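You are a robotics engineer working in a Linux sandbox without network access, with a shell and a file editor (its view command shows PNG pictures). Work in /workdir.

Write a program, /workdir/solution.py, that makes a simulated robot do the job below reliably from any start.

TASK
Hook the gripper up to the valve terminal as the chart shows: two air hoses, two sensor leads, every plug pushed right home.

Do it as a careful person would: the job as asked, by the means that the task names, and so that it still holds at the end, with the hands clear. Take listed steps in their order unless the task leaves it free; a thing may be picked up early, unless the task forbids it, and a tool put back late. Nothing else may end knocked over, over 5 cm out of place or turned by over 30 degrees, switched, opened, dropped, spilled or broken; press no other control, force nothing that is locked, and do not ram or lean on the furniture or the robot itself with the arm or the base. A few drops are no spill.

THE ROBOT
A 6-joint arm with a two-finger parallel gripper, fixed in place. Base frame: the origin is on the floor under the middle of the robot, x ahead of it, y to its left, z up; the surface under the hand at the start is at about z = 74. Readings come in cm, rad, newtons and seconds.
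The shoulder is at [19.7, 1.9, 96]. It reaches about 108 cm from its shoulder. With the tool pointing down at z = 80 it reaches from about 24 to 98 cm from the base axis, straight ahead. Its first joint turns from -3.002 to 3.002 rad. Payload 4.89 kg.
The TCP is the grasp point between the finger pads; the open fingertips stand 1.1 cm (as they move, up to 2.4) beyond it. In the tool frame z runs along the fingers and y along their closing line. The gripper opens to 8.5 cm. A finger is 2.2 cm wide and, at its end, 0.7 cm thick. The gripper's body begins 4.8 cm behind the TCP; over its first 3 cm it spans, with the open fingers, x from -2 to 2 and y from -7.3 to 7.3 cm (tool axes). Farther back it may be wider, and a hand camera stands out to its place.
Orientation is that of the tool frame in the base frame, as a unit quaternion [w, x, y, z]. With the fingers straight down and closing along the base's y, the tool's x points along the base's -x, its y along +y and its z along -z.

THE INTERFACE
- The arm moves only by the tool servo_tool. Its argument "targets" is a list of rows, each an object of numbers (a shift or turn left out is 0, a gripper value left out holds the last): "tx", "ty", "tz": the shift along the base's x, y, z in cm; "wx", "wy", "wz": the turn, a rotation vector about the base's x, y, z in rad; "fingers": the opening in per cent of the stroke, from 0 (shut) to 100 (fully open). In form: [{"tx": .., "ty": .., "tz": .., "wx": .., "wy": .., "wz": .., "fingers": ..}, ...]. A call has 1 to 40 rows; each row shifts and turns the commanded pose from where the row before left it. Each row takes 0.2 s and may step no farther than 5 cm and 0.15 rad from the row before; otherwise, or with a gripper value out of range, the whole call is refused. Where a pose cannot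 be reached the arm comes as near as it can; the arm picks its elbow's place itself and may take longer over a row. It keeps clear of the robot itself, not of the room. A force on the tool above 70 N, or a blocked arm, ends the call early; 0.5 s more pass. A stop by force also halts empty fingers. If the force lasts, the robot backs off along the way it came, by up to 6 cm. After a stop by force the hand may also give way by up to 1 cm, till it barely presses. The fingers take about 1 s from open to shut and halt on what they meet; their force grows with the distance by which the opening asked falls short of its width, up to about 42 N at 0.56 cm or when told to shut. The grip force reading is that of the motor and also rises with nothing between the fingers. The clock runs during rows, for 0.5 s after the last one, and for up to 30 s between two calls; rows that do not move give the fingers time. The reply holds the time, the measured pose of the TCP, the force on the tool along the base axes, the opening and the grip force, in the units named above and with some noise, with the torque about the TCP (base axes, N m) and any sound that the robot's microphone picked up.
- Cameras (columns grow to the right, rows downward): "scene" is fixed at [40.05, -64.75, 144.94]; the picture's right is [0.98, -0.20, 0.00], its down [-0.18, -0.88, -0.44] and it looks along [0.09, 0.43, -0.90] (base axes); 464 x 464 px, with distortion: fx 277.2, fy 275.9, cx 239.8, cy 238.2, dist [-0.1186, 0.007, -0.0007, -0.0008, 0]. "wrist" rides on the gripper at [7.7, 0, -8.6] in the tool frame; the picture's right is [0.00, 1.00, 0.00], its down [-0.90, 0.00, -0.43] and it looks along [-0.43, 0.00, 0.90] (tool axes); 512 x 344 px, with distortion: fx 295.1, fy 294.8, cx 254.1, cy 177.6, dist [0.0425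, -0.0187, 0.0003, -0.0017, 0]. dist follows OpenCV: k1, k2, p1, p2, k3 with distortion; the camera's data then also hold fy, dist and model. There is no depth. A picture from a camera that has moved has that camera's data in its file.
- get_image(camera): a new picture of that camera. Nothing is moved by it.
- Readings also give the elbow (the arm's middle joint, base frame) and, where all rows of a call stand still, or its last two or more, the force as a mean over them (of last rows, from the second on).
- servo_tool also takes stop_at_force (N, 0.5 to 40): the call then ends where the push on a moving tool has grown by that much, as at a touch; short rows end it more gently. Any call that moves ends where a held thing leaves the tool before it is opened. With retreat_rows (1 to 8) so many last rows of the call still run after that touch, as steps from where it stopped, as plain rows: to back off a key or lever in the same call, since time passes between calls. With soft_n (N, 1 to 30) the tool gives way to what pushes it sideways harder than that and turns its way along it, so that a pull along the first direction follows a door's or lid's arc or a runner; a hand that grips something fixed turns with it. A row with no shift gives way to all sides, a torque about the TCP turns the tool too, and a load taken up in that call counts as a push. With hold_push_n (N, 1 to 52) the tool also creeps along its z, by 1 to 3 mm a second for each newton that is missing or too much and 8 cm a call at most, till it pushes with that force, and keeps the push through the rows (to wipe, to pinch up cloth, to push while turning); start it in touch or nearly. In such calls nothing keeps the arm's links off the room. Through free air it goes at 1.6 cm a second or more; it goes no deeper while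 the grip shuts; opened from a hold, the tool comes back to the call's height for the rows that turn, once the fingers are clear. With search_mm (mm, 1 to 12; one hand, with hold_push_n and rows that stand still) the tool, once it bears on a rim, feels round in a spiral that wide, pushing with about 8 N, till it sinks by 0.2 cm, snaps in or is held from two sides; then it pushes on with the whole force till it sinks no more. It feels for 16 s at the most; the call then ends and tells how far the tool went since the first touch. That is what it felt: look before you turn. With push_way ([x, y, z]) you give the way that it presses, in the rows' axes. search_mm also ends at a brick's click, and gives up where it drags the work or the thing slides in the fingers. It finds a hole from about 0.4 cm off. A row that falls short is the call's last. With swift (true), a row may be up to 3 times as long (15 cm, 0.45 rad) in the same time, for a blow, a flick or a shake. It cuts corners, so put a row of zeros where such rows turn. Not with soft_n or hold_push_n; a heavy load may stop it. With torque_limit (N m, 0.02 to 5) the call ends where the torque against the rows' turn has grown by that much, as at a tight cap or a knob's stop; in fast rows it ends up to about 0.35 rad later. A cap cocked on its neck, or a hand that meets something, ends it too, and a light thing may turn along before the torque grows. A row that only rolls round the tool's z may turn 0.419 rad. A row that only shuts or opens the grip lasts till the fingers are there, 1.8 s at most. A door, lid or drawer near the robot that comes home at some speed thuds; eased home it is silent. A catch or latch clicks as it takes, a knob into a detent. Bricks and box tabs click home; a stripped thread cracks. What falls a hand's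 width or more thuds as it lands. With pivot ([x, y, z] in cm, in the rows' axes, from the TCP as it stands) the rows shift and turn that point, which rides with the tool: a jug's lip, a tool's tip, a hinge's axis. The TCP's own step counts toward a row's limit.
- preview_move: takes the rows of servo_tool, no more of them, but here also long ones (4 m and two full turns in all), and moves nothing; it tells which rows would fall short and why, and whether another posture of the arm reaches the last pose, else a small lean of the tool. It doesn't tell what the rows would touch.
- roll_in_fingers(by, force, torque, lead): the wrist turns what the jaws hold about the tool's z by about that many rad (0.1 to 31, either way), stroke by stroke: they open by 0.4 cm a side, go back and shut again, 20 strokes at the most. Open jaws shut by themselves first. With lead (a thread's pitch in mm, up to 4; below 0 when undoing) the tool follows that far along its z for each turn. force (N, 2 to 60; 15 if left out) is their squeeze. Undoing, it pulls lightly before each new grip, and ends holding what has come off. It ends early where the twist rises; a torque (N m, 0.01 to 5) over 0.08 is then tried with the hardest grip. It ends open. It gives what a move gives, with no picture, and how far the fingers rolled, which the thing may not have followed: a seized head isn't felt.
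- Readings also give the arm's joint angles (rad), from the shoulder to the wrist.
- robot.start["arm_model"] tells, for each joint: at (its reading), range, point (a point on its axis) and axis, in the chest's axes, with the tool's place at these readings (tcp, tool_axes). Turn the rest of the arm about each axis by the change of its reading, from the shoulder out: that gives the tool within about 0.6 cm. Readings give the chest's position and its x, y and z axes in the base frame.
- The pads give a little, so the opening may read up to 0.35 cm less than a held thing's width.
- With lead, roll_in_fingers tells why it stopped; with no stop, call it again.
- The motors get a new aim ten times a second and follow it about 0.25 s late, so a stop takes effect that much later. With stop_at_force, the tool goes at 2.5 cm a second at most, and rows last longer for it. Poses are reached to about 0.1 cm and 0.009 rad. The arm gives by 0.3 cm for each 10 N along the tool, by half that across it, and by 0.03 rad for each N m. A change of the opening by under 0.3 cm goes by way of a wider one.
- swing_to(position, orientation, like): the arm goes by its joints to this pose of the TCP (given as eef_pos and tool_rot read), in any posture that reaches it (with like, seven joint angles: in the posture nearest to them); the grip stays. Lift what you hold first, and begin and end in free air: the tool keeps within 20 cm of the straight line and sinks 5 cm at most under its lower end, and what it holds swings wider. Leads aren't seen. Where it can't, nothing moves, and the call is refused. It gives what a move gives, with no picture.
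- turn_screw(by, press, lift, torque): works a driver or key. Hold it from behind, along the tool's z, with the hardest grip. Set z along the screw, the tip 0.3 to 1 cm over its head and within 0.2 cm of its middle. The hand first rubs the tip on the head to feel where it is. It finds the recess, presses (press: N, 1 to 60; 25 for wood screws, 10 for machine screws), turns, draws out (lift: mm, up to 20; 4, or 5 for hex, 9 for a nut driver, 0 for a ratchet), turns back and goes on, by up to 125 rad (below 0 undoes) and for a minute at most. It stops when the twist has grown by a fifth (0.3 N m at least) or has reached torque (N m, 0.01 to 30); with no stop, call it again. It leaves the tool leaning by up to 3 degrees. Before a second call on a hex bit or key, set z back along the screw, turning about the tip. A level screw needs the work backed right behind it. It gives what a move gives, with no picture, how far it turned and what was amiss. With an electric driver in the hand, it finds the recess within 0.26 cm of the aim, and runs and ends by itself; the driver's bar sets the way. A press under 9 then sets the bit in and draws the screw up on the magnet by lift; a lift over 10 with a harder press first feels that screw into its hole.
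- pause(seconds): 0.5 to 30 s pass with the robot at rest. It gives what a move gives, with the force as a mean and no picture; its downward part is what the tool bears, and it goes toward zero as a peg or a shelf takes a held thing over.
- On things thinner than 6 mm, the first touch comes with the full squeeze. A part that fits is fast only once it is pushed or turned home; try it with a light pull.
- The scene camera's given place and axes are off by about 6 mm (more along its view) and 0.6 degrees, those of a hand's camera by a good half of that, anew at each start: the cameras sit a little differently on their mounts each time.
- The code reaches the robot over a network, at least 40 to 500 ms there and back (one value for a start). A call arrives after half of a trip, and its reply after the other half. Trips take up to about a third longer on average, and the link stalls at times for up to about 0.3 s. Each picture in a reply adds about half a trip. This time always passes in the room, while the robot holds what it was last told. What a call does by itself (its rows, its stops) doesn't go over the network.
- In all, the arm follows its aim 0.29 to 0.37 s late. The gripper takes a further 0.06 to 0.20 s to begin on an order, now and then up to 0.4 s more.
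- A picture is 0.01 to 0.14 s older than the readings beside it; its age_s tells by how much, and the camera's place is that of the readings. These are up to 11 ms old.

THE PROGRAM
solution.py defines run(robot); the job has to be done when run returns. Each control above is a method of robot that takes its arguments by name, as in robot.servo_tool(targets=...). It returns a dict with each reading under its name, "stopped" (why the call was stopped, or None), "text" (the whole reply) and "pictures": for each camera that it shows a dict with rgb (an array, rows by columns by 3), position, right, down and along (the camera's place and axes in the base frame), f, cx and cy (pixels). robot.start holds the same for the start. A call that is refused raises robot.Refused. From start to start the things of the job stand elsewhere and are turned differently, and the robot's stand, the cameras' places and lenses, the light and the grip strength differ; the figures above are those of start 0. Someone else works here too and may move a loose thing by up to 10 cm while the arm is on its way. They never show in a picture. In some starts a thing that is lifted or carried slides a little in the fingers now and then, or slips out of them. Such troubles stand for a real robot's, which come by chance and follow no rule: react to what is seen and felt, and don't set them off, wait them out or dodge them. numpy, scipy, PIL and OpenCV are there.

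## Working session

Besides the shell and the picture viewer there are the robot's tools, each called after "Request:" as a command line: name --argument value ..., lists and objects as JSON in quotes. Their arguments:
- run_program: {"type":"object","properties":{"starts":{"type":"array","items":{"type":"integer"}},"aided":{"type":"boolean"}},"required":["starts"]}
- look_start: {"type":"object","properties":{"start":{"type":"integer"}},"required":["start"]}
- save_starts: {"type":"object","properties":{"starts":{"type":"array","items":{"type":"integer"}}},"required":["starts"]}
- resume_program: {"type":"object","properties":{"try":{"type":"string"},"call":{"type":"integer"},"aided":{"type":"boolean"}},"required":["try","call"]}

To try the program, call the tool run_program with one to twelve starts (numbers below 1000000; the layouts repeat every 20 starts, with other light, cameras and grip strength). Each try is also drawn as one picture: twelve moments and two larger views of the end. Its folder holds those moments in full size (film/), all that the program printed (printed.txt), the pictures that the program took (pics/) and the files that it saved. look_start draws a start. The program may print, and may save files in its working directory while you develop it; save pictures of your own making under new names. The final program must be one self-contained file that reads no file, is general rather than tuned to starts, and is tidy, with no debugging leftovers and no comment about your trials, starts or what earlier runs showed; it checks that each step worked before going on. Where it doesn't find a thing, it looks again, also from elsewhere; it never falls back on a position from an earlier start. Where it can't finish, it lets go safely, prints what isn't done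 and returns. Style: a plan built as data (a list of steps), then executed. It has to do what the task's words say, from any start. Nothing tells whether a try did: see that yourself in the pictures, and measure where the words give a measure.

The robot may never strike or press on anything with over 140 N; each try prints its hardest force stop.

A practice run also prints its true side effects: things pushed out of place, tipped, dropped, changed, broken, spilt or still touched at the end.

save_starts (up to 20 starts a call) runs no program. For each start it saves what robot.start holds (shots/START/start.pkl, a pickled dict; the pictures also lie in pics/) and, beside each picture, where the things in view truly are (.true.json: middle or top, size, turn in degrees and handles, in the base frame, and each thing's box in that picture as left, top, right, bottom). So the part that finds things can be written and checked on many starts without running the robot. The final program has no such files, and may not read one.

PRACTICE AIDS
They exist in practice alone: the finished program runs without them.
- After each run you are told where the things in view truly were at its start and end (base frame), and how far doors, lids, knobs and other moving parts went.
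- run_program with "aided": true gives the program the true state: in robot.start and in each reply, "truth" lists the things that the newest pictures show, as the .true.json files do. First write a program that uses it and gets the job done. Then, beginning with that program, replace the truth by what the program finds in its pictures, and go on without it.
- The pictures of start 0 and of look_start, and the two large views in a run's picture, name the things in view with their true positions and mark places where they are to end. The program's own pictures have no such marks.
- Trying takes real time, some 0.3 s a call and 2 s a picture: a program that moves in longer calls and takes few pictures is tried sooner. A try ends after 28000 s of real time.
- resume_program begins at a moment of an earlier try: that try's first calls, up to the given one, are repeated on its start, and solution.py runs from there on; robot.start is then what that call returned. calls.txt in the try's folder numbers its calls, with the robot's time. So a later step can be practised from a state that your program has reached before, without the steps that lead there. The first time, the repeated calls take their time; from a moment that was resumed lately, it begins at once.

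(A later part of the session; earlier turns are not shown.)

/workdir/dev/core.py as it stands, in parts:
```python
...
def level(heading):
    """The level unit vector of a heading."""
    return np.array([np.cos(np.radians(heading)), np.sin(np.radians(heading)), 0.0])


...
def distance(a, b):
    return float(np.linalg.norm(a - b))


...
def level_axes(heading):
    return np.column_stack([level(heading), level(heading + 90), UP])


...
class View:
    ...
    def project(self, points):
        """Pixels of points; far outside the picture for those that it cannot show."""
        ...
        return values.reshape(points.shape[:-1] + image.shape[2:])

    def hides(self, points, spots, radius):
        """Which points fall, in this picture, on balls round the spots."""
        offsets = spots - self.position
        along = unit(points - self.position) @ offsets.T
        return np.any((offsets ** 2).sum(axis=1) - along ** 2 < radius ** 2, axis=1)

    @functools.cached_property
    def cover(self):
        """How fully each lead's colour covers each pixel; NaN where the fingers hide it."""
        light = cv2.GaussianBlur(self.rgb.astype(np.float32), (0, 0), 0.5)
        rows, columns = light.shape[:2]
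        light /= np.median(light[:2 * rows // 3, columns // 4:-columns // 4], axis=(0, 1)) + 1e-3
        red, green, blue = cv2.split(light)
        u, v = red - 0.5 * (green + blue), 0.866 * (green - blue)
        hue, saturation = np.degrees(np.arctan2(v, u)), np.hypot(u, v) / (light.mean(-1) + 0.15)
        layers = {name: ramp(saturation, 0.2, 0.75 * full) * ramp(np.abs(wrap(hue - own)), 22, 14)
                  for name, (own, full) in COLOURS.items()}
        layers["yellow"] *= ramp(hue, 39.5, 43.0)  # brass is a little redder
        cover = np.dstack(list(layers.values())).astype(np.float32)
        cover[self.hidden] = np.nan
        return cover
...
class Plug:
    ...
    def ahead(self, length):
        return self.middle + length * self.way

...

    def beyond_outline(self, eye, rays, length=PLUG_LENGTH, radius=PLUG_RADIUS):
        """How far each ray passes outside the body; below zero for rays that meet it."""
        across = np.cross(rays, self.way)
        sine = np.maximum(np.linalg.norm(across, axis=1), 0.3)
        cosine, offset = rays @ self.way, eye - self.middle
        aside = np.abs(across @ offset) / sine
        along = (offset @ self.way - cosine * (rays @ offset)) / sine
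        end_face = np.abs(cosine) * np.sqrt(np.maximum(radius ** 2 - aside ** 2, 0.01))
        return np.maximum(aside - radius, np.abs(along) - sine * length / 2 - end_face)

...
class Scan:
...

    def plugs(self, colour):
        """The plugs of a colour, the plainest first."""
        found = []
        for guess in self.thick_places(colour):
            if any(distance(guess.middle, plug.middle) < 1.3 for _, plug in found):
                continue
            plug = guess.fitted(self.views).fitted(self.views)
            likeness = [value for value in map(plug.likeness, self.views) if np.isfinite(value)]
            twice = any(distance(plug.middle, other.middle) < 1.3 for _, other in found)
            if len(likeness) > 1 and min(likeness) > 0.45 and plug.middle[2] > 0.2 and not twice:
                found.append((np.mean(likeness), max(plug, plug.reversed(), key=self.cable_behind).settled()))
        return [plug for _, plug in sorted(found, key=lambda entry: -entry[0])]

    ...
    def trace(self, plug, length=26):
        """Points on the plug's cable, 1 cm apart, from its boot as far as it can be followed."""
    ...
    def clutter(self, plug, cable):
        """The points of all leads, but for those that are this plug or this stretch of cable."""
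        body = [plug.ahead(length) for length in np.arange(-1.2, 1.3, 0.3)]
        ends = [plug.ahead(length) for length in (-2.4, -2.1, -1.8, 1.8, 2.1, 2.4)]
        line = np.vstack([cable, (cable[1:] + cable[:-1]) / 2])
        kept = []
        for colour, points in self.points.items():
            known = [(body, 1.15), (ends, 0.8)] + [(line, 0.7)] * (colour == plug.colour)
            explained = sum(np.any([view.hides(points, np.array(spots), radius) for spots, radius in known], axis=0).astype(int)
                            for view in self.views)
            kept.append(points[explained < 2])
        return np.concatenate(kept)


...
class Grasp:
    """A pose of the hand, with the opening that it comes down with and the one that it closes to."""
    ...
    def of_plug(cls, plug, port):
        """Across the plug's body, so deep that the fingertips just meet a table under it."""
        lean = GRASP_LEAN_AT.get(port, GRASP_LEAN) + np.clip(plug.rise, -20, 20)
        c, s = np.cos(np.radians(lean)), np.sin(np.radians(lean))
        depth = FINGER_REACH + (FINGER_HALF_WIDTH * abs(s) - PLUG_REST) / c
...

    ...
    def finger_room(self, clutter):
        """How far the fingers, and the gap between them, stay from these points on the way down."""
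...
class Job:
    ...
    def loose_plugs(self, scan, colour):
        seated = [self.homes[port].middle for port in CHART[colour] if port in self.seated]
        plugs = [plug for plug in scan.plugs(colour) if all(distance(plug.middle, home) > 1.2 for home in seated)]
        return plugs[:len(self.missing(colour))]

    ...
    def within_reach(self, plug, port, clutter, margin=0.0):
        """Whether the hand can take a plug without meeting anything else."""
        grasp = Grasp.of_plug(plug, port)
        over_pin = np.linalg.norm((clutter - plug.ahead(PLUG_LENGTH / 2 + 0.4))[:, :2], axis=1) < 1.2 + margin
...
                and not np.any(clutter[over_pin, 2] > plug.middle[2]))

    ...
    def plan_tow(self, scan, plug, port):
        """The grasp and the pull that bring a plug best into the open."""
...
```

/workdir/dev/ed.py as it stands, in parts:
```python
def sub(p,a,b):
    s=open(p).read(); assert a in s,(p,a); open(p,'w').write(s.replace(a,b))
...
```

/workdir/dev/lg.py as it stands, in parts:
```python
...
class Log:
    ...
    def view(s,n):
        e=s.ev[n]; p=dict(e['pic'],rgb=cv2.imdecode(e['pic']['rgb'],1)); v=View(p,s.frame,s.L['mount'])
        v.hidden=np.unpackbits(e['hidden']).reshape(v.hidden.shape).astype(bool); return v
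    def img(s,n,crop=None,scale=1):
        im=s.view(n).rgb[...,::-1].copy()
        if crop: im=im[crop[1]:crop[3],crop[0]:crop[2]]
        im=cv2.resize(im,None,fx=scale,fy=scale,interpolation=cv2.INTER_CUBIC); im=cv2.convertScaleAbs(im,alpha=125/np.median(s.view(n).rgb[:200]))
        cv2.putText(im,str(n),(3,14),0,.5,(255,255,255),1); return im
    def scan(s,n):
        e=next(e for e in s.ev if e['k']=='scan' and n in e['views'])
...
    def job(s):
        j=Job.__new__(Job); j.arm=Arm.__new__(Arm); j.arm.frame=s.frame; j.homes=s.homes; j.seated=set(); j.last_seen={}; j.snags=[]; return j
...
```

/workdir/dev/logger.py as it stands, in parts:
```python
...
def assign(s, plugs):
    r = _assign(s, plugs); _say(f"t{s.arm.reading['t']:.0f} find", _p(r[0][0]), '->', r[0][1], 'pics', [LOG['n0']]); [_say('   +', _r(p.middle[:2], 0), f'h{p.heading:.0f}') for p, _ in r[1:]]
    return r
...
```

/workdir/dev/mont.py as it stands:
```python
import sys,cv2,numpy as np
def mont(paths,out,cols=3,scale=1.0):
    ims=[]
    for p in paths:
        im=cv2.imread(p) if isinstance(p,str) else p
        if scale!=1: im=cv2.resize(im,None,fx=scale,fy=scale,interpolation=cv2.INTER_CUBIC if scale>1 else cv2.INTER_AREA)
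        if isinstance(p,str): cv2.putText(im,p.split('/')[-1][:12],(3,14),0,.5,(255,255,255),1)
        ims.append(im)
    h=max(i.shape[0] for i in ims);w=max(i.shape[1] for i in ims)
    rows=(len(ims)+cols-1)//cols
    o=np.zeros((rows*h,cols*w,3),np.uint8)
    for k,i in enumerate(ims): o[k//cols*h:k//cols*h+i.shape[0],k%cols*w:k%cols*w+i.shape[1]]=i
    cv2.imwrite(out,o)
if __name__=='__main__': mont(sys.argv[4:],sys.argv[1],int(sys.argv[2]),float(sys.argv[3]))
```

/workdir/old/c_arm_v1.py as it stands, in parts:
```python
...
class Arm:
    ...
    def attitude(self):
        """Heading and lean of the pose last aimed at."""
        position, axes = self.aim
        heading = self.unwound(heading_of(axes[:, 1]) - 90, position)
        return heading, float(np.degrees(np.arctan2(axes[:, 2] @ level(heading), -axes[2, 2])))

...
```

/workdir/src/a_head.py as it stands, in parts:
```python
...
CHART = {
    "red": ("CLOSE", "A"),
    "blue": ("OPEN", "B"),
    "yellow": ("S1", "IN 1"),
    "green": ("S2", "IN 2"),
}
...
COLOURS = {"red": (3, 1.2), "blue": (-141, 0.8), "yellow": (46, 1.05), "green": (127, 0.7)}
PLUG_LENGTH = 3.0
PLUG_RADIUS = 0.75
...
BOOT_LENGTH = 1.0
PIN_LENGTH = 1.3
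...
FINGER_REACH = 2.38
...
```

```bash
cd /workdir && cat src/e_hand.py
```

```text
# ---------------------------------------------------------------- the hand

def hand_outline():
    """Points on the nearly shut hand, its camera and the wrist, in the tool frame."""
    sections = np.array([(FINGER_REACH, 1.1, 2.0), (0.0, 1.2, 2.8), (-2.0, 1.6, 4.6), (-4.5, 2.0, 6.5), (-8.4, 2.5, 6.5)])
    rim = np.array([(x, y) for x in (-1, 0, 1) for y in np.linspace(-1, 1, 7)])
    points = [(x * np.interp(-z, -sections[:, 0], sections[:, 1]), y * np.interp(-z, -sections[:, 0], sections[:, 2]), z)
              for z in np.linspace(FINGER_REACH, -8.4, 10) for x, y in rim]
    points += [6.3 * level(turn) + z * UP for z in (-8.5, -12, -16, -20) for turn in range(0, 360, 20)]
    points += [CAMERA_AT + corner for corner in itertools.product((-2, 2.5), (-4.5, 0, 4.5), (1.0, -4.0))]
    return np.array(points)


HAND = hand_outline()


def clearance(points, boxes):
    """The least distance from any of the points to any of the boxes."""
    points = points.reshape(-1, 1, 3)
    outside = np.stack([np.maximum(boxes[:, 0] - points[..., 0], points[..., 0] - boxes[:, 1]),
                        np.maximum(boxes[:, 2] - points[..., 1], points[..., 1] - boxes[:, 3]),
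                        points[..., 2] - boxes[:, 4]], -1)
    return float(np.linalg.norm(np.maximum(outside, 0), axis=-1).min())


class Grasp:
    """A pose of the hand, with the opening that it comes down with and the one that it closes to."""

    def __init__(self, position, attitude, opening=PLUG_OPENING, closing=0.0):
        self.position, self.attitude, self.opening, self.closing = position, attitude, opening, closing
        self.heading, self.lean = attitude[:2]
        self.axes = tool_axes(*attitude)

    @classmethod
    def of_plug(cls, plug, port):
        """Across the plug's body, so deep that the fingertips just meet a table under it."""
        lean = GRASP_LEAN_AT.get(port, GRASP_LEAN) + np.clip(plug.rise, -20, 20)
        c, s = np.cos(np.radians(lean)), np.sin(np.radians(lean))
        depth = FINGER_REACH + (FINGER_HALF_WIDTH * abs(s) - PLUG_REST) / c
        return cls(plug.ahead(-GRASP_BEHIND) - depth * tool_axes(plug.heading, lean)[:, 2], (plug.heading, lean))

    @classmethod
    def for_towing(cls, point, attitude, skew, body):
        """Across a plug's body or its cable; askew, the fingers come down wider and turn it as they shut."""
        opening, closing = (PLUG_OPENING, 0.0) if body else (CABLE_OPENING, CABLE_CLOSING)
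        opening += 2 * FINGER_HALF_WIDTH * np.tan(np.radians(abs(skew)))
        grasp = cls(point - 0.9 * UP - FINGER_REACH * tool_axes(*attitude)[:, 2], attitude, opening, closing)
        return grasp.shifted(max(-grasp.tip_height(), 0) * UP)

    def shifted(self, by):
        return Grasp(self.position + by, self.attitude, self.opening, self.closing)

    def tip_height(self):
        """How high the lowest corner of the fingertips stands."""
        corner = np.abs(self.axes[2, :2]) @ [FINGER_HALF_WIDTH, self.opening / 2 + FINGER_THICKNESS]
        return self.position[2] + FINGER_REACH * self.axes[2, 2] - corner

    def room(self, boxes):
        return clearance(self.position + HAND @ self.axes.T, boxes)

    def finger_room(self, clutter):
        """How far the fingers, and the gap between them, stay from these points on the way down."""
        tips = self.position + FINGER_REACH * self.axes[:, 2]
        along, aside, up = ((clutter - tips) @ level_axes(self.heading)).T
        behind = np.clip(up, 0, 3) * np.tan(np.radians(self.lean))
        gaps = np.maximum(np.maximum(along, -along - behind) - FINGER_HALF_WIDTH,
                          np.abs(aside) - self.opening / 2 - FINGER_THICKNESS)
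        return float(gaps[up > -0.7].min(initial=np.inf))


# --------------------------------------------------------------------- arm

def percent_open(opening):
    return float(min(opening / STROKE, 1.0) * 100)


class Arm:
    """Moves the tool by position, heading and lean in a frame, and takes pictures."""

    def __init__(self, robot):
        self.robot = robot
        self.reading = robot.start
        self.mount = np.zeros(6)
        self.snaps = 0
        self.work_in(Frame())

    def work_in(self, frame):
        self.frame = frame
        self.take(self.reading)

    def take(self, reading):
        w, x, y, z = reading["tool_rot"]
        self.reading = reading
        self.position = self.frame.point(reading["eef_pos"])
        self.axes = self.frame.axes.T @ Rotation.from_quat([x, y, z, w]).as_matrix()
        self.opening = reading["grip_width"]
        self.force = np.array(reading["force"]) @ self.frame.axes

    def servo(self, rows, **options):
        """Runs rows; returns why they were stopped, or None."""
        self.take(self.robot.servo_tool(targets=rows, **options))
        self.snaps += any(line.startswith("heard") and "snap" in line for line in self.reading["text"].splitlines())
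        return self.reading["stopped"]

    def neutral(self, position):
        """The heading at which the last joint stands in the middle of its range."""
        outward = (position - self.frame.point(FIRST_JOINT))[:2]
        return heading_of(outward) - np.degrees(np.arcsin(min(1.0, WRIST_OFFSET / np.linalg.norm(outward))))

    def unwound(self, heading, position):
        neutral = self.neutral(position)
        return neutral + wrap(heading - neutral)

    def reaches(self, grasp):
        radius = np.linalg.norm((grasp.position - self.frame.point(np.zeros(3)))[:2])
        return 28 < radius < 95 and abs(wrap(grasp.heading - self.neutral(grasp.position))) < 150

    def move(self, position, attitude=None, opening=None, step=4.0, force=None):
        """Goes straight to a position and an attitude; returns why it stopped, or None."""
        first, change = attitude_of(self.axes), np.zeros(3)
        if attitude is not None:
            change = attitude_of(tool_axes(*attitude)) - first
            change[0] = self.unwound(attitude[0], position) - self.unwound(first[0], self.position)
        count = int(max(distance(position, self.position) / step, np.linalg.norm(change) / 7)) + 1
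        rows, axes = [], self.axes
        for part in np.arange(1, count + 1) / count:
            goal = axes if attitude is None else tool_axes(*(first + part * change))
            values = [*self.frame.to_base((position - self.position) / count),
                      *self.frame.to_base(Rotation.from_matrix(goal @ axes.T).as_rotvec())]
            rows.append(dict(zip(("tx", "ty", "tz", "wx", "wy", "wz"), map(float, values))))
            axes = goal
        if opening is not None:
            rows[0]["fingers"] = percent_open(opening)
        options = {"stop_at_force": force} if force else {}
        for start in range(0, count, 38):
            stopped = self.servo(rows[start:start + 38] + [{}] * (start + 38 >= count), **options)
            if stopped:
                return stopped
        return None

    def shift(self, by, **options):
        return self.move(self.position + by, **options)

    def rise_to(self, height):
        if self.position[2] < height - 0.5:
            self.shift((height - self.position[2]) * UP)

    def grip(self, opening):
        self.servo([{"fingers": percent_open(opening)}])

    def press_into(self, way, force, spiral_mm):
        """Pushes along a way and feels round for a hole."""
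        self.servo([{}] * 3, hold_push_n=force, push_way=self.frame.to_base(way).tolist(), search_mm=spiral_mm)

    def mean_force(self):
        """The force on the resting tool."""
        self.take(self.robot.pause(seconds=1.0))
        return self.force

    def look(self):
        view = View(self.robot.get_image(camera="wrist")["pictures"]["wrist"], self.frame, self.mount)
        reach = np.interp(self.opening, (3.0, STROKE), (FINGER_REACH, 1.1))
        tips = np.array([(FINGER_HALF_WIDTH + 0.2, side * max(self.opening / 2 - 0.3, 0.3), reach + 0.3) for side in (-1, 1)])
        (left, row), (right, _) = np.maximum(view.project(self.position + tips @ self.axes.T), 0).astype(int)
        view.hidden[row:, :left] = view.hidden[row:, right:] = True
        return view
```

```bash
cd /workdir && cat src/f_job.py
```

```text
# --------------------------------------------------------------------- job

class Job:
    """The steps of the plan.

    Once the ports are found, all is in the bench frame: its origin lies on the table between
    the two blocks, x points into their port faces and y along them to the left.
    """

    STATIONS = [(0, -27), (0, 27), (-8, 0), (10, -33), (10, 33), (-14, -27), (-14, 27)]

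    def __init__(self, robot):
        self.robot = robot
        self.arm = Arm(robot)
        self.homes = {}         # port: where a plug sits when it is right home
        self.seated = set()     # ports with their plug home
        self.laid_down = set()  # ports whose plug was laid down to be taken anew
        self.last_seen = {}     # colour: where a loose plug of it was seen
        self.snags = []         # places where a lead was taken for towing

    def missing(self, colour):
        return [port for port in CHART[colour] if port not in self.seated]

    # ------------------------------------------------------------ the ports

    def survey(self):
        """Finds the ports and sets up the bench frame."""
        arm = self.arm
        bearing = bench_bearing(View(self.robot.start["pictures"]["scene"], arm.frame))
        bearings = [b for b in (bearing, heading_of(arm.position)) if b is not None]
        for turn, bearing in itertools.product((0, -25, 25), bearings + [np.mean(bearings)]):
            arm.move(45 * level(bearing) + 34 * UP, (bearing + turn, 25), STROKE)
            view = arm.look()
            blocks = find_blocks(view, bearing + turn)
            if len(blocks) == len(BLOCKS) and abs(wrap(blocks["gripper"].heading - blocks["terminal"].heading)) < 20:
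                try:
                    return self.measure(view, blocks)
                except Trouble as trouble:
                    print(f"looking again: {trouble}")
        raise Trouble("the ports were not found")

    def measure(self, first, blocks):
        arm = self.arm

        def middle_and_heading():
            left, right = blocks["gripper"].middle, blocks["terminal"].middle
            return left, right, (left + right) / 2, heading_of(left - right) - 90

        left, right, middle, heading = middle_and_heading()
        if abs(wrap(heading - blocks["gripper"].heading)) > 20:
            raise Trouble("the two rows of ports are not side by side")
        pictures = [first.picture]
        for point, turn, lean, away in ((middle, 0, 25, 30), (left, -30, 30, 21), (left, 10, 5, 22),
                                        (right, -10, 5, 22), (right, 30, 30, 21)):
            arm.move(aimed_at(point, heading + turn, lean, away), (heading + turn, lean))
            pictures.append(arm.look().picture)
        blocks, arm.mount = calibrate(pictures, arm.frame, blocks)
        _, _, middle, heading = middle_and_heading()
        bench = Frame(*middle[:2], heading)
        for colour, ports in CHART.items():
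            for port, block in itertools.product(ports, blocks.values()):
                if port in block.ports:
                    home = bench.point(block.ports[port] - block.inward * PLUG_LENGTH / 2 + arm.frame.origin)
                    self.homes[port] = Plug(colour, home, block.heading - heading)
        arm.work_in(bench)

    # -------------------------------------------------------- finding plugs

    def scan(self, centre):
        """Looks down on a part of the table from three places."""
        self.arm.rise_to(PASS_HEIGHT)
        x, y = np.clip(centre[0], -14, 0), np.clip(centre[1], -38, 32)
        side = 1 if self.arm.position[1] > y else -1
        views = []
        for back, aside, lean in ((-6, 8 * side, -2), (2, 0, -20), (-6, -8 * side, -2)):
            self.arm.move(np.array([x + back, y + aside, LOOK_HEIGHT]), (0, lean), STROKE)
            views.append(self.arm.look())
        scan = Scan(views, y)
        for colour, points in scan.points.items():
            low = points[points[:, 2] < 1.5]
            if len(low) > 300 and colour not in self.last_seen:
                self.last_seen[colour] = low[low[:, 0] > np.percentile(low[:, 0], 80)].mean(axis=0)
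        return scan

    def loose_plugs(self, scan, colour):
        seated = [self.homes[port].middle for port in CHART[colour] if port in self.seated]
        plugs = [plug for plug in scan.plugs(colour) if all(distance(plug.middle, home) > 1.2 for home in seated)]
        return plugs[:len(self.missing(colour))]

    def find(self, colour):
        """A scan, and the loose plugs of a lead in it."""
        centres = [self.last_seen[colour]] if colour in self.last_seen else []
        centres += sorted(self.STATIONS, key=lambda station: abs(station[1] - centres[0][1]) if centres else 0)
        for centre in centres:
            scan = self.scan(centre)
            plugs = self.loose_plugs(scan, colour)
            if plugs:
                break
        else:
            raise Trouble(f"no loose {colour} plug was found")
        middle = np.mean([plug.middle for plug in plugs], axis=0)
        one_unseen = len(plugs) < len(self.missing(colour))
        if one_unseen or np.any(np.abs(middle[:2] - centre[:2]) > (12, 9)):
            second = self.scan((0, middle[1]) if one_unseen and centre[0] < -3 else middle)
            more = self.loose_plugs(second, colour)
            if len(more) >= len(plugs):
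                scan, plugs = second, more
        self.last_seen[colour] = np.mean([plug.middle for plug in plugs], axis=0)
        return scan, plugs

    def assign(self, plugs):
        """Pairs of plug and port, in the order of work.

        The far port is served first, with the plug that lies toward it: so the lead is not
        twisted, and its other plug does not end up under it.
        """
        side = np.mean([plug.middle[1] for plug in plugs])
        ports = sorted(self.missing(plugs[0].colour), key=lambda port: -abs(self.homes[port].middle[1] - side))
        toward = np.sign(self.homes[ports[0]].middle[1])
        return list(zip(sorted(plugs, key=lambda plug: -toward * plug.middle[1]), ports))

    # ------------------------------------------------------- freeing a plug

    def room(self, grasp):
        """How far the hand stays from the fixtures and the seated plugs; 0 beyond the arm's reach."""
        rows = [self.homes[port].middle[1] for port in self.seated]
        boxes = np.array(FIXTURES + [(-4.2, 0.0, y - 1, y + 1, PORT_HEIGHT + 1) for y in rows])
        return grasp.room(boxes) if self.arm.reaches(grasp) else 0.0

    def within_reach(self, plug, port, clutter, margin=0.0):
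        """Whether the hand can take a plug without meeting anything else."""
        grasp = Grasp.of_plug(plug, port)
        over_pin = np.linalg.norm((clutter - plug.ahead(PLUG_LENGTH / 2 + 0.4))[:, :2], axis=1) < 1.2 + margin
        return (self.room(grasp) > HAND_MARGIN + margin and grasp.finger_room(clutter) > margin
                and not np.any(clutter[over_pin, 2] > plug.middle[2]))

    def drawback(self, plug, port, clutter):
        """A cost for each way in which a plug would lie badly."""
        x, y, _ = plug.middle
        outside = max(STRIP_X[0] - x, 0) * 3 + max(x - STRIP_X[1], 0) + max(STRIP_Y[0] - y, y - STRIP_Y[1], 0) * 3
        return 3 * outside + sum(weight for margin, weight in ((0.0, 30), (0.7, 10), (1.5, 8))
                                 if not self.within_reach(plug, port, clutter, margin))

    def handholds(self, scan, plug, cable):
        """Ways to take a plug's body or, less gladly, its cable: each with its cost and the lead's heading."""
        places = [(0.0, plug.middle, plug.heading, cable[:4])]
        for i in range(1, len(cable) - 1):
            cost = 15 + 0.8 * i + 3 * cable[i][2] + 20 * (i < 3)
            places.append((cost, cable[i], heading_of(cable[i - 1] - cable[i + 1]), cable[max(i - 3, 0):i + 4]))
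        for first, point, tangent, stretch in places:
            clutter = scan.clutter(plug, stretch)
            clutter = clutter[np.linalg.norm((clutter - point)[:, :2], axis=1) < 6]
            body, options = point is plug.middle, []
            for turn, skew, lean, roll in itertools.product((0, 180), (0, -20, 20, -40, 40), (0, 10, 20, 30),
                                                            (0, -12, 12, -24, 24) if body else (0,)):
                grasp = Grasp.for_towing(point, (tangent + turn + skew, lean, roll), skew, body)
                tightness = max(0.2 - grasp.finger_room(clutter), 0) + 3 * max(HAND_MARGIN - self.room(grasp), 0)
                awkwardness = 0.4 * abs(skew) + 0.5 * lean + abs(roll) + 0.02 * abs(wrap(grasp.heading))
                if tightness < 1.2:
                    options.append((awkwardness + 40 * tightness, grasp))
            if options:
                cost, grasp = min(options, key=lambda option: option[0])
                snags = sum(distance(grasp.position, snag) < 2.5 for snag in self.snags)
                yield first + cost + 15 * snags, grasp, tangent

    def plan_tow(self, scan, plug, port):
        """The grasp and the pull that bring a plug best into the open."""
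        cable = scan.trace(plug)
        clutter = scan.clutter(plug, cable)
        anchors = [self.homes[name].middle for name in CHART[plug.colour] if name in self.seated]
        lying = Plug(plug.colour, [*plug.middle[:2], PLUG_REST], plug.heading)
        best, lowest = None, np.inf
        for first, grasp, tangent in self.handholds(scan, plug, cable):
            for length, turn in itertools.product((4, 6, 8, 11, 14, 17, 20, 24), range(-80, 81, 16)):
                pull = -length * level(tangent + turn)
                cost = first + length * (1 + abs(turn) / 120)
                cost += sum(3 * max(distance(grasp.position + pull, a) - distance(grasp.position, a), 0) for a in anchors)
                path = [grasp.shifted(part * pull + 1.5 * UP) for part in (0.25, 0.5, 0.75, 1)]
                if cost >= lowest or path[-1].position[0] < -32 or min(map(self.room, path)) < 0.4:
                    continue
                cost += self.drawback(lying.shifted(pull), port, clutter) + 4 * sum(g.finger_room(clutter) < 0 for g in path)
                if cost < lowest:
                    best, lowest = (grasp, pull), cost
        if best is None:
            raise Trouble(f"the hand cannot get at the {plug.colour} plug or its cable")
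        return best

    def tow(self, scan, plug, port):
        """Draws a plug into the open, low over the table; its cable is stiff enough to keep its shape."""
        arm = self.arm
        grasp, pull = self.plan_tow(scan, plug, port)
        self.snags.append(grasp.position)
        self.hover(grasp)
        self.close_on(grasp)
        stopped = arm.shift(1.5 * UP, force=GUARD_FORCE) or arm.shift(pull, step=2, force=GUARD_FORCE)
        arm.shift((grasp.position[2] + 0.3 - arm.position[2]) * UP, step=0.5, force=TOUCH_FORCE)
        arm.grip(max(grasp.opening, CABLE_OPENING + 0.4))
        self.last_seen[plug.colour] = plug.middle + arm.position - grasp.position
        if stopped:
            raise Trouble(f"the {plug.colour} lead would not come further")

    def resting_place(self, scan, plug, port):
        """Where a plug can lie flat and free, near where it lay."""
        clutter = scan.clutter(plug, scan.trace(plug))
        places = [Plug(plug.colour, (x, plug.middle[1] + dy, PLUG_REST), np.clip(plug.heading, -45, 45))
                  for x in np.linspace(*STRIP_X, 5) for dy in range(-14, 15, 2)]
        return min(places, key=lambda place: distance(place.middle, plug.middle) + self.drawback(place, port, clutter))

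    # ------------------------------------------------------ handling a plug

    def hover(self, grasp):
        self.arm.move(np.array([*grasp.position[:2], PASS_HEIGHT]), grasp.attitude, grasp.opening)
        if self.arm.move(grasp.position + 6.5 * UP):
            raise Trouble("the hand met something on its way down")

    def close_on(self, grasp):
        """Comes down, till the fingertips touch the table if the grasp lies on it, and shuts."""
        arm = self.arm
        on_table = grasp.tip_height() < 0.3
        if not arm.move(grasp.position + 2 * UP, grasp.attitude, step=1, force=GUARD_FORCE):
            arm.move(grasp.position - 0.6 * on_table * UP, step=0.2, force=TOUCH_FORCE)
        if arm.position[2] > grasp.position[2] + 0.25:
            raise Trouble("the fingers met something on their way down")
        arm.grip(grasp.closing)

    def holding(self):
        return 1.1 < self.arm.opening < 1.8

    def pick(self, scan, plug, port):
        """Takes a plug, after a last look at it."""
        self.hover(Grasp.of_plug(plug, port))
        view = self.arm.look()
        if not plug.likeness(view) > 0.4:
            raise Trouble(f"the {plug.colour} plug is no longer where it was")
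        grasp = Grasp.of_plug(plug.fitted([*scan.views, view]).settled(), port)
        self.close_on(grasp)
        if not self.holding():
            self.arm.grip(PLUG_OPENING)
            raise Trouble(f"the fingers did not close on the {plug.colour} plug alone")

    def carry(self, goal, lane):
        """Takes the held plug to a pose, by a lane in front of the blocks."""
        arm = self.arm
        x, y, z = arm.position
        height, ahead = max(CARRY_HEIGHT, z), (0, goal.lean)
        legs = [((x, y, height), None), ((min(x, lane), y, height), ahead), ((lane, goal.position[1], height), ahead),
                ((*goal.position[:2], height), goal.attitude), (goal.position, goal.attitude)]
        for place, attitude in legs:
            stopped = arm.move(np.array(place), attitude, step=2, force=GUARD_FORCE)
            if stopped and self.holding() and self.unhook():
                stopped = arm.move(np.array(place), attitude, step=2, force=GUARD_FORCE)
            if not self.holding():
                raise Trouble("the plug slipped out of the fingers")
            if stopped:
                raise Trouble("the plug or its cable caught on something")

    def unhook(self):
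        """Lifts the held plug's cable off whatever the pull on the hand points to; tells if it tried."""
        arm = self.arm
        start, way = arm.position, unit(arm.mean_force())
        length = min(start[2] / max(-way[2], 0.2), 22)
        x, y, _ = start + (length + 5) * way
        over = Grasp(np.array([x, np.clip(y, -50, 40), 0.7 * length + 2]), (0, GRASP_LEAN))
        if way[2] > 0 or x > STRIP_X[1] or self.room(over) < HAND_MARGIN:
            return False
        arm.move(over.position, over.attitude, step=2, force=GUARD_FORCE)
        arm.shift((0.3 * length + 10) * UP, step=2, force=1.5 * GUARD_FORCE)
        arm.move(np.array([*start[:2], arm.position[2]]), step=2, force=GUARD_FORCE)
        return True

    def insert(self, port):
        """Pushes the held plug in till it snaps, tries it with a light pull and lets go."""
        arm, home = self.arm, self.homes[port]
        seat = Grasp.of_plug(home, port)
        before = seat.shifted(0.12 * UP - (PIN_LENGTH + 1.0) * home.way)
        self.carry(before, lane=-15 if len(self.missing(home.colour)) > 1 else -8)
        for spiral_mm in (5, 10):
            snaps = arm.snaps
            arm.move(before.position + 0.7 * home.way, seat.attitude, step=0.3, force=GUARD_FORCE)
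            arm.press_into(home.way, PUSH_FORCE, spiral_mm)
            if arm.snaps == snaps and self.holding() and (seat.position - arm.position) @ home.way < 0.6:
                self.straighten(seat, home)
            if arm.snaps > snaps and self.sits_fast(home):
                return self.leave(port)
            arm.shift((before.position - arm.position) @ home.way * home.way, step=0.3, force=PUSH_FORCE)
            if not self.holding():
                raise Trouble("the plug slipped out of the fingers")
            if (seat.position - arm.position) @ home.way < 0.6:
                return self.leave(port)
        raise Trouble(f"the plug did not snap into {port}")

    def straighten(self, seat, home):
        """Lets a plug that sticks in its port come into line with it, takes it anew and pushes again."""
        arm = self.arm
        arm.grip(PLUG_OPENING - 0.2)
        arm.move(seat.position - 0.5 * home.way, seat.attitude, step=0.3, force=GUARD_FORCE)
        arm.grip(0)
        arm.press_into(home.way, PUSH_FORCE, 2)

    def sits_fast(self, home):
        """Whether the held plug is at its port and resists a light pull."""
        arm, deepest = self.arm, self.arm.position
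        stopped = arm.shift(-0.8 * home.way, step=0.1, force=PULL_FORCE)
        return bool(stopped) and (deepest - arm.position) @ home.way < 0.3 and abs(deepest[1] - home.middle[1]) < 1

    def leave(self, port):
        self.seated.add(port)
        self.arm.grip(PLUG_OPENING - 0.2)
        self.arm.shift(8 * UP - 1.5 * self.homes[port].way)

    def put_down(self, place, port):
        """Lays a held plug on the table, at a place if it can be brought there, and opens."""
        arm, grasp = self.arm, Grasp.of_plug(place, port)
        if self.holding():
            try:
                self.carry(grasp.shifted(UP), lane=-8)
            except Trouble as trouble:
                print(f"putting the plug down here: {trouble}")
            arm.shift((grasp.position[2] - arm.position[2]) * UP, step=0.5, force=TOUCH_FORCE)
        arm.grip(PLUG_OPENING)
        self.last_seen[place.colour] = arm.position

    def plug_in(self, scan, plug, port):
        self.pick(scan, plug, port)
        try:
            if plug.middle[2] > PLUG_REST and port not in self.laid_down:
                self.laid_down.add(port)
                raise Trouble(f"the {plug.colour} plug did not lie flat, so it is laid down and taken anew")
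            self.insert(port)
        except Trouble:
            self.put_down(self.resting_place(scan, plug, port), port)
            raise

    def push_home(self, plug, port):
        """Takes a plug that stands out of its port and pushes it the rest of the way."""
        arm, home = self.arm, self.homes[port]
        grasp = Grasp.of_plug(home.shifted(((plug.middle - home.middle) @ home.way - 0.1) * home.way), port)
        self.hover(grasp)
        self.close_on(grasp)
        arm.press_into(home.way, 1.5 * PUSH_FORCE, 2)
        if self.sits_fast(home):
            return self.leave(port)
        arm.shift(-(PIN_LENGTH + 1.0) * home.way, step=0.3, force=PUSH_FORCE)
        self.put_down(Plug(plug.colour, (STRIP_X[1] - 3, 2 * home.middle[1], PLUG_REST), 0), port)

    # ------------------------------------------------------------ the steps

    def connect(self, colour):
        """Plugs in both ends of a lead, looking afresh before each move."""
        setbacks, forward = 0, 2
        for _ in range(20):
            if not self.missing(colour) or setbacks > 5:
                break
            scan, plugs = self.find(colour)
            (plug, port), *trailing = self.assign(plugs)
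            standing = [(p, name) for p in plugs for name in self.missing(colour)
                        if distance(p.middle, self.homes[name].middle) < PIN_LENGTH + 0.3]
            try:
                if standing:
                    self.push_home(*standing[0])
                elif forward and trailing and trailing[0][0].middle[0] > STRIP_X[1] + 3.5:
                    forward -= 1
                    self.tow(scan, *trailing[0])
                elif setbacks % 3 == 2 or not self.within_reach(plug, port, scan.clutter(plug, scan.trace(plug, 3))):
                    self.tow(scan, plug, port)
                    setbacks = 0
                else:
                    self.plug_in(scan, plug, port)
                    setbacks = 0
            except Trouble as trouble:
                setbacks += 1
                print(f"trying again: {trouble}")
        if self.missing(colour):
            raise Trouble(f"the {colour} lead would not go in")

    def inspect(self):
        """Looks whether every plug sits right home, and sees to those that do not."""
        for rounds_left in (2, 1, 0):
            scan = self.scan((-4, 0))
            self.seated = {port for port, home in self.homes.items() if self.shows_home(scan, home)}
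            if len(self.seated) == len(self.homes) or not rounds_left:
                return
            for colour in CHART:
                if any(port in self.seated for port in CHART[colour]):
                    self.last_seen[colour] = np.array([-4.0, 0.0, 0.0])
                self.connect(colour)

    def shows_home(self, scan, home):
        seen = home.fitted(scan.views)
        off = seen.middle - home.middle
        likeness = [value for value in map(seen.likeness, scan.views) if np.isfinite(value)]
        return bool(likeness) and np.mean(likeness) > 0.4 and off @ home.way > -0.17 and np.linalg.norm(off) < 0.8

    def withdraw(self):
        """Lets go and lifts the hand clear."""
        if self.homes:
            self.arm.grip(max(self.arm.opening, PLUG_OPENING))
            self.arm.rise_to(LOOK_HEIGHT)


def run(robot):
    job = Job(robot)
    for name, *arguments in PLAN:
        try:
            getattr(job, name)(*arguments)
        except (Trouble, robot.Refused) as trouble:
            print(f"{' '.join([name, *arguments])}: {trouble}")
            if not job.homes:
                break
    job.withdraw()
    undone = [f"{colour} plug in {port}" for colour in CHART for port in job.missing(colour)]
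    print("Not done: " + ", ".join(undone) if undone else "All eight plugs are home.")
```

```bash
cd /workdir && cat dev/lg.py dev/ed.py dev/build.sh dev/sum.sh dev/t10.py; cat dev/logger.py; dev/sum.sh '019_start41' 60
```

```text
import sys,pickle,glob; sys.path.insert(0,'/workdir/dev')
from core import *
from mont import mont
class Log:
    def __init__(s,d):
        d=glob.glob(f'/workdir/runs/{d}')[0]
        s.L=L=pickle.load(open(d+'/log.pkl','rb')); s.frame=Frame(*L['origin'][:2],L['heading']); s.ev=L['ev']
        s.homes={k:Plug(*v) for k,v in L['homes'].items()}
    def view(s,n):
        e=s.ev[n]; p=dict(e['pic'],rgb=cv2.imdecode(e['pic']['rgb'],1)); v=View(p,s.frame,s.L['mount'])
        v.hidden=np.unpackbits(e['hidden']).reshape(v.hidden.shape).astype(bool); return v
    def img(s,n,crop=None,scale=1):
        im=s.view(n).rgb[...,::-1].copy()
        if crop: im=im[crop[1]:crop[3],crop[0]:crop[2]]
        im=cv2.resize(im,None,fx=scale,fy=scale,interpolation=cv2.INTER_CUBIC); im=cv2.convertScaleAbs(im,alpha=125/np.median(s.view(n).rgb[:200]))
        cv2.putText(im,str(n),(3,14),0,.5,(255,255,255),1); return im
    def scan(s,n):
        e=next(e for e in s.ev if e['k']=='scan' and n in e['views'])
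        return Scan([s.view(i) for i in e['views']],e['corner'][1]-Scan.LOW[1])
    def job(s):
        j=Job.__new__(Job); j.arm=Arm.__new__(Arm); j.arm.frame=s.frame; j.homes=s.homes; j.seated=set(); j.last_seen={}; j.snags=[]; return j
BGR=dict(red=(0,0,255),blue=(255,80,0),yellow=(0,220,255),green=(0,200,0))
def plan(sc,marks=(),S=12):
    H,W=int(50*S),int(44*S); im=np.full((H,W,3),60,np.uint8)
    px=lambda p:(int((sc.corner[1]+44-p[1])*S),int((sc.corner[0]+50-p[0])*S))
    for b in FIXTURES: cv2.rectangle(im,px((b[0],b[2])),px((b[1],b[3])),(130,130,130))
    for c,P in sc.points.items():
        for p in P[np.argsort(P[:,2])]: cv2.circle(im,px(p),1,tuple(int(x*(.55+.45*min(p[2]/5,1))+(90 if p[2]>5.5 else 0)) for x in BGR[c]),-1)
    for m in marks:
        if isinstance(m,Plug): cv2.arrowedLine(im,px(m.ahead(-1.5)),px(m.ahead(2.8)),(255,255,255),1)
        elif isinstance(m,Grasp):
            t=m.position+FINGER_REACH*m.axes[:,2]; w=m.opening/2+.7
            cv2.polylines(im,[np.int32([px(t+level_axes(m.heading)@[x*1.1,y*w,0]) for x,y in((1,1),(1,-1),(-1,-1),(-1,1))])],True,(255,0,255))
        else:
            for p in m: cv2.circle(im,px(p),2,(255,255,255),-1)
    return im
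def sub(p,a,b):
    s=open(p).read(); assert a in s,(p,a); open(p,'w').write(s.replace(a,b))
def between(p,a,b,new):
    s=open(p).read(); i=s.index(a); j=s.index(b,i) if b else len(s); open(p,'w').write(s[:i]+new+s[j:])
H,B,C,D,E,F=[f'/workdir/src/{x}.py' for x in('a_head','b_geom','c_ports','d_leads','e_hand','f_job')]
G='/workdir/dev/logger.py'
#!/bin/bash
cd /workdir; cat src/*.py > dev/core.py; cat dev/core.py "$@" > solution.py
#!/bin/bash
# compact digest of run logs; plain successes are folded. usage: sum.sh 'NNN_*' [max lines]
for d in /workdir/runs/$1; do echo -n "== $(basename $d): "; python3 - "$d" "${2:-14}" <<'P'
import sys,re
out=[]
for l in open(sys.argv[1]+'/log.txt'):
    l=l.rstrip()
    m=re.match(r't(\d+) find (\w+) \[(.*?), (.*?), (.*?)\] (h\S+) (r\S+) -> (.*) pics \[(\d+)',l)
    if m: out.append(f"\n{m[2][0]}({float(m[3]):.0f},{float(m[4]):.0f}{'' if m[5]=='0.7' else ',z'+m[5]+' '+m[7]}){m[6]}>{m[8].replace(' ','')}#{m[9]}"); continue
    m=re.match(r'\s+grip (\S+) err \[(.*?), (.*?), (.*?)\]',l)
    if m: out.append(f" g{m[1]}"+(f" ez{m[4]}" if abs(float(m[4]))>.15 else '')); continue
    if re.match(r'\s+carried',l) or re.match(r'\s+!! (insert|tow) .*(slipped|caught|cannot get)',l): continue
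    m=re.match(r'\s+press (\w+) (\S+) off \[(.*?)\] w (\S+) pic (\d+)',l)
    if m: out.append(" SNAP" if m[1]=='True' else f" NOSNAP#{m[5]} {m[2]} [{m[3].replace(' ','')}]"); continue
    l=re.sub(r'stopped in row \d+: ','',l.strip()).replace('the force on the tool changed by as much as was asked; th','guard').replace(', ',',')
    out.append(' '+re.sub(r'(the held thing left|it sank and bears).*',r'\1',l)[:130])
lines=re.sub(r'\.0(?=[,\]])','',''.join(out).strip()).split('\n'); res=[]; tows=0
for l in lines:
    if re.fullmatch(r'[rbyg]\(-?\d+,-?\d+\)\S+( \+ \S+ \S+)? g1\.[3-6]\d* SNAP',l): res.append(l[0]+'✓')
    elif re.fullmatch(r'[rbyg]\(-?\d+,-?\d+\)\S+ \+ \S+ \S+ tow \S+ \S+ (CABLE )?by \S+ g(1\.[3-6]\d*|0\.[2-5]\d*/\d+N)',l): res.append(l[0]+('c' if 'CABLE' in l else 't'))
    else: res.append('\n  '+l+'\n')
t=re.sub(r'\n\s*\n','\n',' '.join(res)).strip().split('\n'); n=int(sys.argv[2])
print('\n'.join(t[:n])+(f'\n  ... {len(t)-n} more' if len(t)>n else ''))
P
done
from lg import *
import time
for d,n,c,seated in (('018_start36',94,'green',6),('018_start37',94,'green',6),('018_start36',114,'green',7),('018_start37',110,'green',7),('018_start26',6,'red',0),('018_start21',6,'red',0),('018_start24',42,'yellow',4),('015_start34',65,'yellow',4),('015_start28',91,'green',6),('015_start28',35,'blue',2)):
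    L=Log(d); j=L.job(); t=time.time(); sc=L.scan(n); print(d,n,f'scan {time.time()-t:.1f}s')
    j.seated=set([p for c_ in CHART for p in CHART[c_]][:seated])
    if d=='013_start3': j.seated.remove('S1'); j.seated.add('IN 1')
    for plug,port in j.assign(j.loose_plugs(sc,c)):
        t=time.time()
        try:
            g,p=j.plan_tow(sc,plug,port); print('  ',c,plug.middle[:2].round(),round(plug.heading),'reach',j.within_reach(plug,port,sc.clutter(plug,sc.trace(plug,3))),'->',g.position.round(),round(g.heading),g.attitude[1:],round(g.opening,1),'cable' if g.closing else 'body',p[:2].round(),f'{time.time()-t:.1f}s')
        except Trouble as e: print('  ',e)


# ---- dev logging
import pickle, time, traceback
LOG = {'ev': []}
def _say(*a): LOG.setdefault('txt', []).append(' '.join(str(x) for x in a))
def _r(x, n=2): return np.round(np.asarray(x, float), n).tolist()
_look = Arm.look
def look(self):
    v = _look(self)
    LOG['ev'].append(dict(k='pic', pic=v.picture, hidden=np.packbits(v.hidden), pos=self.position, axes=self.axes, opening=self.opening, t=self.reading['t'], tag=LOG.get('tag')))
    v.n = len(LOG['ev']) - 1
    return v
Arm.look = look
_servo = Arm.servo
def servo(self, rows, **o):
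    st = _servo(self, rows, **o); r = self.reading
    LOG['calls'] = LOG.get('calls', 0) + 1
    quiet = o.get('stop_at_force') in (TOUCH_FORCE, PULL_FORCE) or 'snap' in r['text']
    if (st or 'heard' in r['text']) and not (quiet and st and ('changed by' in st or 'sank' in st)): _say('      stop', r['t'], _r(self.position), 'w', self.opening, 'F', _r(np.array(r['force']) @ self.frame.axes, 1), [l for l in r['text'].split('\n') if l.startswith(('heard', 'the tool went'))], str(st)[:75])
    return st
Arm.servo = servo
def _wrap(name, before=None, after=None):
    f = getattr(Job, name)
    def g(self, *a, **k):
        LOG['tag'] = name
        try: r = f(self, *a, **k)
        except Trouble as t:
            _say('   !!', name, self.arm.reading['t'], t); raise
        if after: after(self, r, *a)
        return r
    setattr(Job, name, g)
def _p(p): return f"{p.colour} {_r(p.middle,1)} h{p.heading:.0f} r{p.rise:.0f}"
_assign = Job.assign
def assign(s, plugs):
    r = _assign(s, plugs); _say(f"t{s.arm.reading['t']:.0f} find", _p(r[0][0]), '->', r[0][1], 'pics', [LOG['n0']]); [_say('   +', _r(p.middle[:2], 0), f'h{p.heading:.0f}') for p, _ in r[1:]]
    return r
Job.assign = assign
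_wrap('find', after=lambda s, r, c: LOG.update(n0=r[0].views[0].n))
_wrap('resting_place', after=lambda s, r, *a: _say('   rest', _p(r)))
_wrap('unhook', after=lambda s, r: _say('   UNHOOK', r, _r(s.arm.position, 0), 'pic', s.arm.look().n))
_wrap('straighten', after=lambda s, r, *a: _say('   STRAIGHTENED'))
_wrap('push_home', after=lambda s, r, *a: _say('   pushed home'))
_wrap('shows_home', after=lambda s, r, sc, h: r or _say('   NOT HOME', _p(h), _r(h.fitted(sc.views).middle - h.middle), sc.views[0].n))
_wrap('scan', after=lambda s, r, c: LOG['ev'].append(dict(k='scan', views=[v.n for v in r.views], corner=r.corner)))
_wrap('plan_tow', after=lambda s, r, *a: _say('   tow', _r(r[0].position[:2], 0), f'h{r[0].heading:.0f}' + (' CABLE' if r[0].closing else '') + (f' lean{r[0].lean} roll{r[0].attitude[2]} open{r[0].opening:.1f}' if r[0].lean or r[0].attitude[2] or r[0].opening not in (PLUG_OPENING, CABLE_OPENING) else ''), 'by', _r(r[1][:2], 0)))
_wrap('close_on', after=lambda s, r, g: (_say('   grip', str(s.arm.opening) + (f"/{s.arm.reading['grip_force']:.0f}N" if g.closing else ''), 'err', _r((s.arm.position - g.position) @ level_axes(g.heading)), 'F', s.arm.reading['force'], 'pic', s.arm.look().n)))
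_wrap('carry', after=lambda s, r, g, *a: _say('   carried', s.arm.opening, 'err', _r(s.arm.position - g.position), 'pic', s.arm.look().n))
_wrap('tow'); _wrap('pick'); _wrap('put_down'); _wrap('insert')
_press = Arm.press_into
def press_into(self, way, f, sp):
    p0, t0 = self.position, self.reading['t']; n = self.snaps; _press(self, way, f, sp); r = self.snaps > n
    _say('   press', r, f"{self.reading['t']-t0:.1f}s", 'off', _r(self.position - LOG['seat']), 'w', self.opening, 'pic', self.look().n)
    return r
Arm.press_into = press_into
_ins = Job.insert
def insert(self, port):
    LOG['seat'] = Grasp.of_plug(self.homes[port], port).position
    return _ins(self, port)
Job.insert = insert
_init = Job.__init__
def init(self, robot): _init(self, robot); LOG['job'] = self
Job.__init__ = init
_run = run
def run(robot):
    try: _run(robot)
    except Exception: _say(traceback.format_exc()); print(traceback.format_exc()[-600:])
    job = LOG.pop('job')
    LOG.update(origin=job.arm.frame.origin, heading=heading_of(job.arm.frame.axes[:, 0]), mount=job.arm.mount, homes={k: (p.colour, p.middle, p.heading) for k, p in job.homes.items()})
    for e in LOG['ev']:
        if e['k'] == 'pic': e['pic'] = dict(e['pic'], rgb=cv2.imencode('.png', e['pic']['rgb'])[1])
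    pickle.dump(LOG, open('log.pkl', 'wb')); open('log.txt', 'w').write('\n'.join(LOG['txt']) + '\n')
== 019_start41: rc 
  r(-3,-24)h-8>CLOSE#11 + [-7,-26] h7 !! close_on 77.3 the fingers met something on their way down !! pick 77.3 the fingers met something on their way down
  r(-3,-24)h-10>CLOSE#16 + [-6,-26] h5 !! close_on 98.1 the fingers met something on their way down !! pick 98.1 the fingers met something on their way down
  r(-3,-24)h-10>CLOSE#21 + [-6,-26] h4 tow [-4,-23] h-10 lean10 roll0 open2.6 by [-5,3] !! close_on 118.3 the fingers met something on their way down !! tow 118.3 the fingers met something on their way down
  r(-3,-24)h-10>CLOSE#25 + [-6,-26] h4 !! close_on 138.6 the fingers met something on their way down !! pick 138.6 the fingers met something on their way down
  r(-3,-24)h-10>CLOSE#30 + [-6,-26] h4 !! close_on 159.3 the fingers met something on their way down !! pick 159.3 the fingers met something on their way down
 rc r✓ r✓ bt b✓ b✓ 
  y(9,34)h-26>IN1#89 + [12,38] h-24 tow [7,41] h-10 CABLE lean0 roll0 open2.4 by [-20,-1] g0.39/4N
  y(9,34)h-27>IN1#94 + [-10,36] h-47 tow [8,35] h-27 lean30 roll0 open2.6 by [-14,-1] g1.5
 y✓ 
  y(-20,-2,z1.0 r-8)h113>S1#123 tow [-20,-2] h293 by [8,-18] !! close_on 694.6 the fingers met something on their way down !! tow 694.6 the fingers met something on their way down
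  y(-19,-3)h122>S1#127 tow [-26,-9] h302 CABLE by [3,-11] g0.43/5N
 y✓ g✓ g✓
```

```bash
cd /workdir/dev && cat > e20.py <<'E'
from ed import *
sub(D,'''    def plugs(self, colour):
        """The plugs of a colour, the plainest first."""
''','''    @functools.cached_property
    def plugs(self):
        return {colour: self.find_plugs(colour) for colour in COLOURS}

    def find_plugs(self, colour):
        """The plugs of a colour, the plainest first."""
''')
sub(D,'''        """The points of all leads, but for those that are this plug or this stretch of cable."""
''','''        """The points of all leads, but for those that are this plug or this stretch of cable."""
''')
sub(D,'''        kept = []
        for colour, points in self.points.items():
''','''        others = itertools.chain(*self.plugs.values())
        kept = [other.bare_ends() for other in others if distance(other.middle, plug.middle) > PLUG_RADIUS]
        for colour, points in self.points.items():
''')
sub(D,'''    def beyond_outline(self''','''    def bare_ends(self):
        """Points on the pin and the boot, which do not show the lead's colour."""
        lengths = [*np.linspace(0, PIN_LENGTH, 5) + PLUG_LENGTH / 2, *np.linspace(0, -BOOT_LENGTH, 4) - PLUG_LENGTH / 2]
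        return np.array([self.ahead(length) + side * level(self.heading + 90) for length in lengths for side in (-0.35, 0.35)])

    def beyond_outline(self''')
sub(F,'scan.plugs(colour) if','scan.plugs[colour] if')
E
python3 e20.py && ./build.sh dev/logger.py && cat > t11.py <<'E'
from lg import *
import time
for d,n,c,seated in (('019_start41',11,'red',0),('019_start41',21,'red',0),('019_start41',123,'yellow',5)):
    L=Log(d); j=L.job(); t=time.time(); sc=L.scan(n); print(d,n,f'scan {time.time()-t:.1f}s'); t=time.time(); print({k:len(v) for k,v in sc.plugs.items()},f'{time.time()-t:.1f}s')
    j.seated=set([p for c_ in CHART for p in CHART[c_]][:seated])
    for plug,port in j.assign(j.loose_plugs(sc,c)):
        t=time.time()
        try:
            g,p=j.plan_tow(sc,plug,port); print('  ',c,plug.middle[:2].round(),round(plug.heading),'reach',j.within_reach(plug,port,sc.clutter(plug,sc.trace(plug,3))),'->',g.position.round(),round(g.heading),g.attitude[1:],round(g.opening,1),'cable' if g.closing else 'body',p[:2].round(),f'{time.time()-t:.1f}s')
        except Trouble as e: print('  ',e)
    if n==123: cv2.imwrite('../v/a.png',mont([L.img(123),L.img(124),L.img(125),L.img(127)],2) if False else np.vstack([np.hstack([L.img(123),L.img(124)]),np.hstack([L.img(125),L.img(128)])]))
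E
python3 t11.py; nproc
```

```text
019_start41 11 scan 0.4s
{'red': 2, 'blue': 0, 'yellow': 0, 'green': 2} 2.4s
   red [ -3. -24.] -8 reach False -> [ -3. -24.   2.] 12 (0, 0) 3.4 body [-5.  2.] 0.4s
   red [ -7. -26.] 7 reach True -> [ -7. -26.   2.] 7 (0, 0) 2.6 body [-4. -0.] 0.4s
019_start41 21 scan 0.3s
{'red': 2, 'blue': 0, 'yellow': 0, 'green': 2} 2.4s
   red [ -3. -24.] -10 reach True -> [ -4. -23.   3.] -10 (10, 0) 2.6 body [-5.  3.] 0.4s
   red [ -6. -26.] 4 reach True -> [ -6. -26.   2.] 4 (0, 0) 2.6 body [-4. -0.] 0.4s
019_start41 123 scan 0.3s
{'red': 2, 'blue': 2, 'yellow': 1, 'green': 0} 2.6s
   yellow [-20.  -2.] 113 reach False -> [-23.  -4.   3.] -41 (0, 0) 1.6 cable [ 4. 14.] 1.4s
2
```

```bash
cd /workdir/dev && cat > t12.py <<'E'
from lg import *
L=Log('019_start41'); j=L.job()
ims=[]
for n in (11,21):
    sc=L.scan(n); P=sc.plugs['red']
    for p in P: print(p.middle.round(2),round(p.heading),round(p.rise))
    p=max(P,key=lambda p:p.middle[1]); g=Grasp.of_plug(p,'CLOSE'); cl=sc.clutter(p,sc.trace(p,3)); print(g.finger_room(cl))
    v=L.view(n+3) if L.ev[n+3]['k']=='pic' else L.view(n+4)
    for k in (n+1,n+4):
        if L.ev[k]['k']!='pic': k=n
        v=L.view(k); c=v.project(p.middle).astype(int); im=L.img(k); im=cv2.resize(im,None,fx=4,fy=4,interpolation=cv2.INTER_CUBIC)
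        for q in P:
            for e in q.bare_ends(): cv2.circle(im,tuple((v.project(e)*4+1.5).astype(int).tolist()),2,(255,255,0),-1)
        t=g.position+FINGER_REACH*g.axes[:,2]; w=g.opening/2+.7
        cv2.polylines(im,[np.int32([v.project(t+level_axes(g.heading)@[x*1.1,y*w,0])*4 for x,y in((1,1),(1,-1),(-1,-1),(-1,1))])],True,(255,0,255))
        im=cv2.copyMakeBorder(im,300,300,300,300,0); ims.append(im[c[1]*4+50:c[1]*4+550,c[0]*4+50:c[0]*4+550])
cv2.imwrite('../v/a.png',np.vstack([np.hstack(ims[:2]),np.hstack(ims[2:])]))
E
python3 t12.py
```

```text
[ -6.7  -25.84   0.68] 7 0
[ -3.12 -23.53   0.68] -8 0
-0.27718694370806163
[ -6.26 -26.15   0.68] 4 0
[ -3.28 -23.52   0.68] -10 0
0.07837195599636404
```

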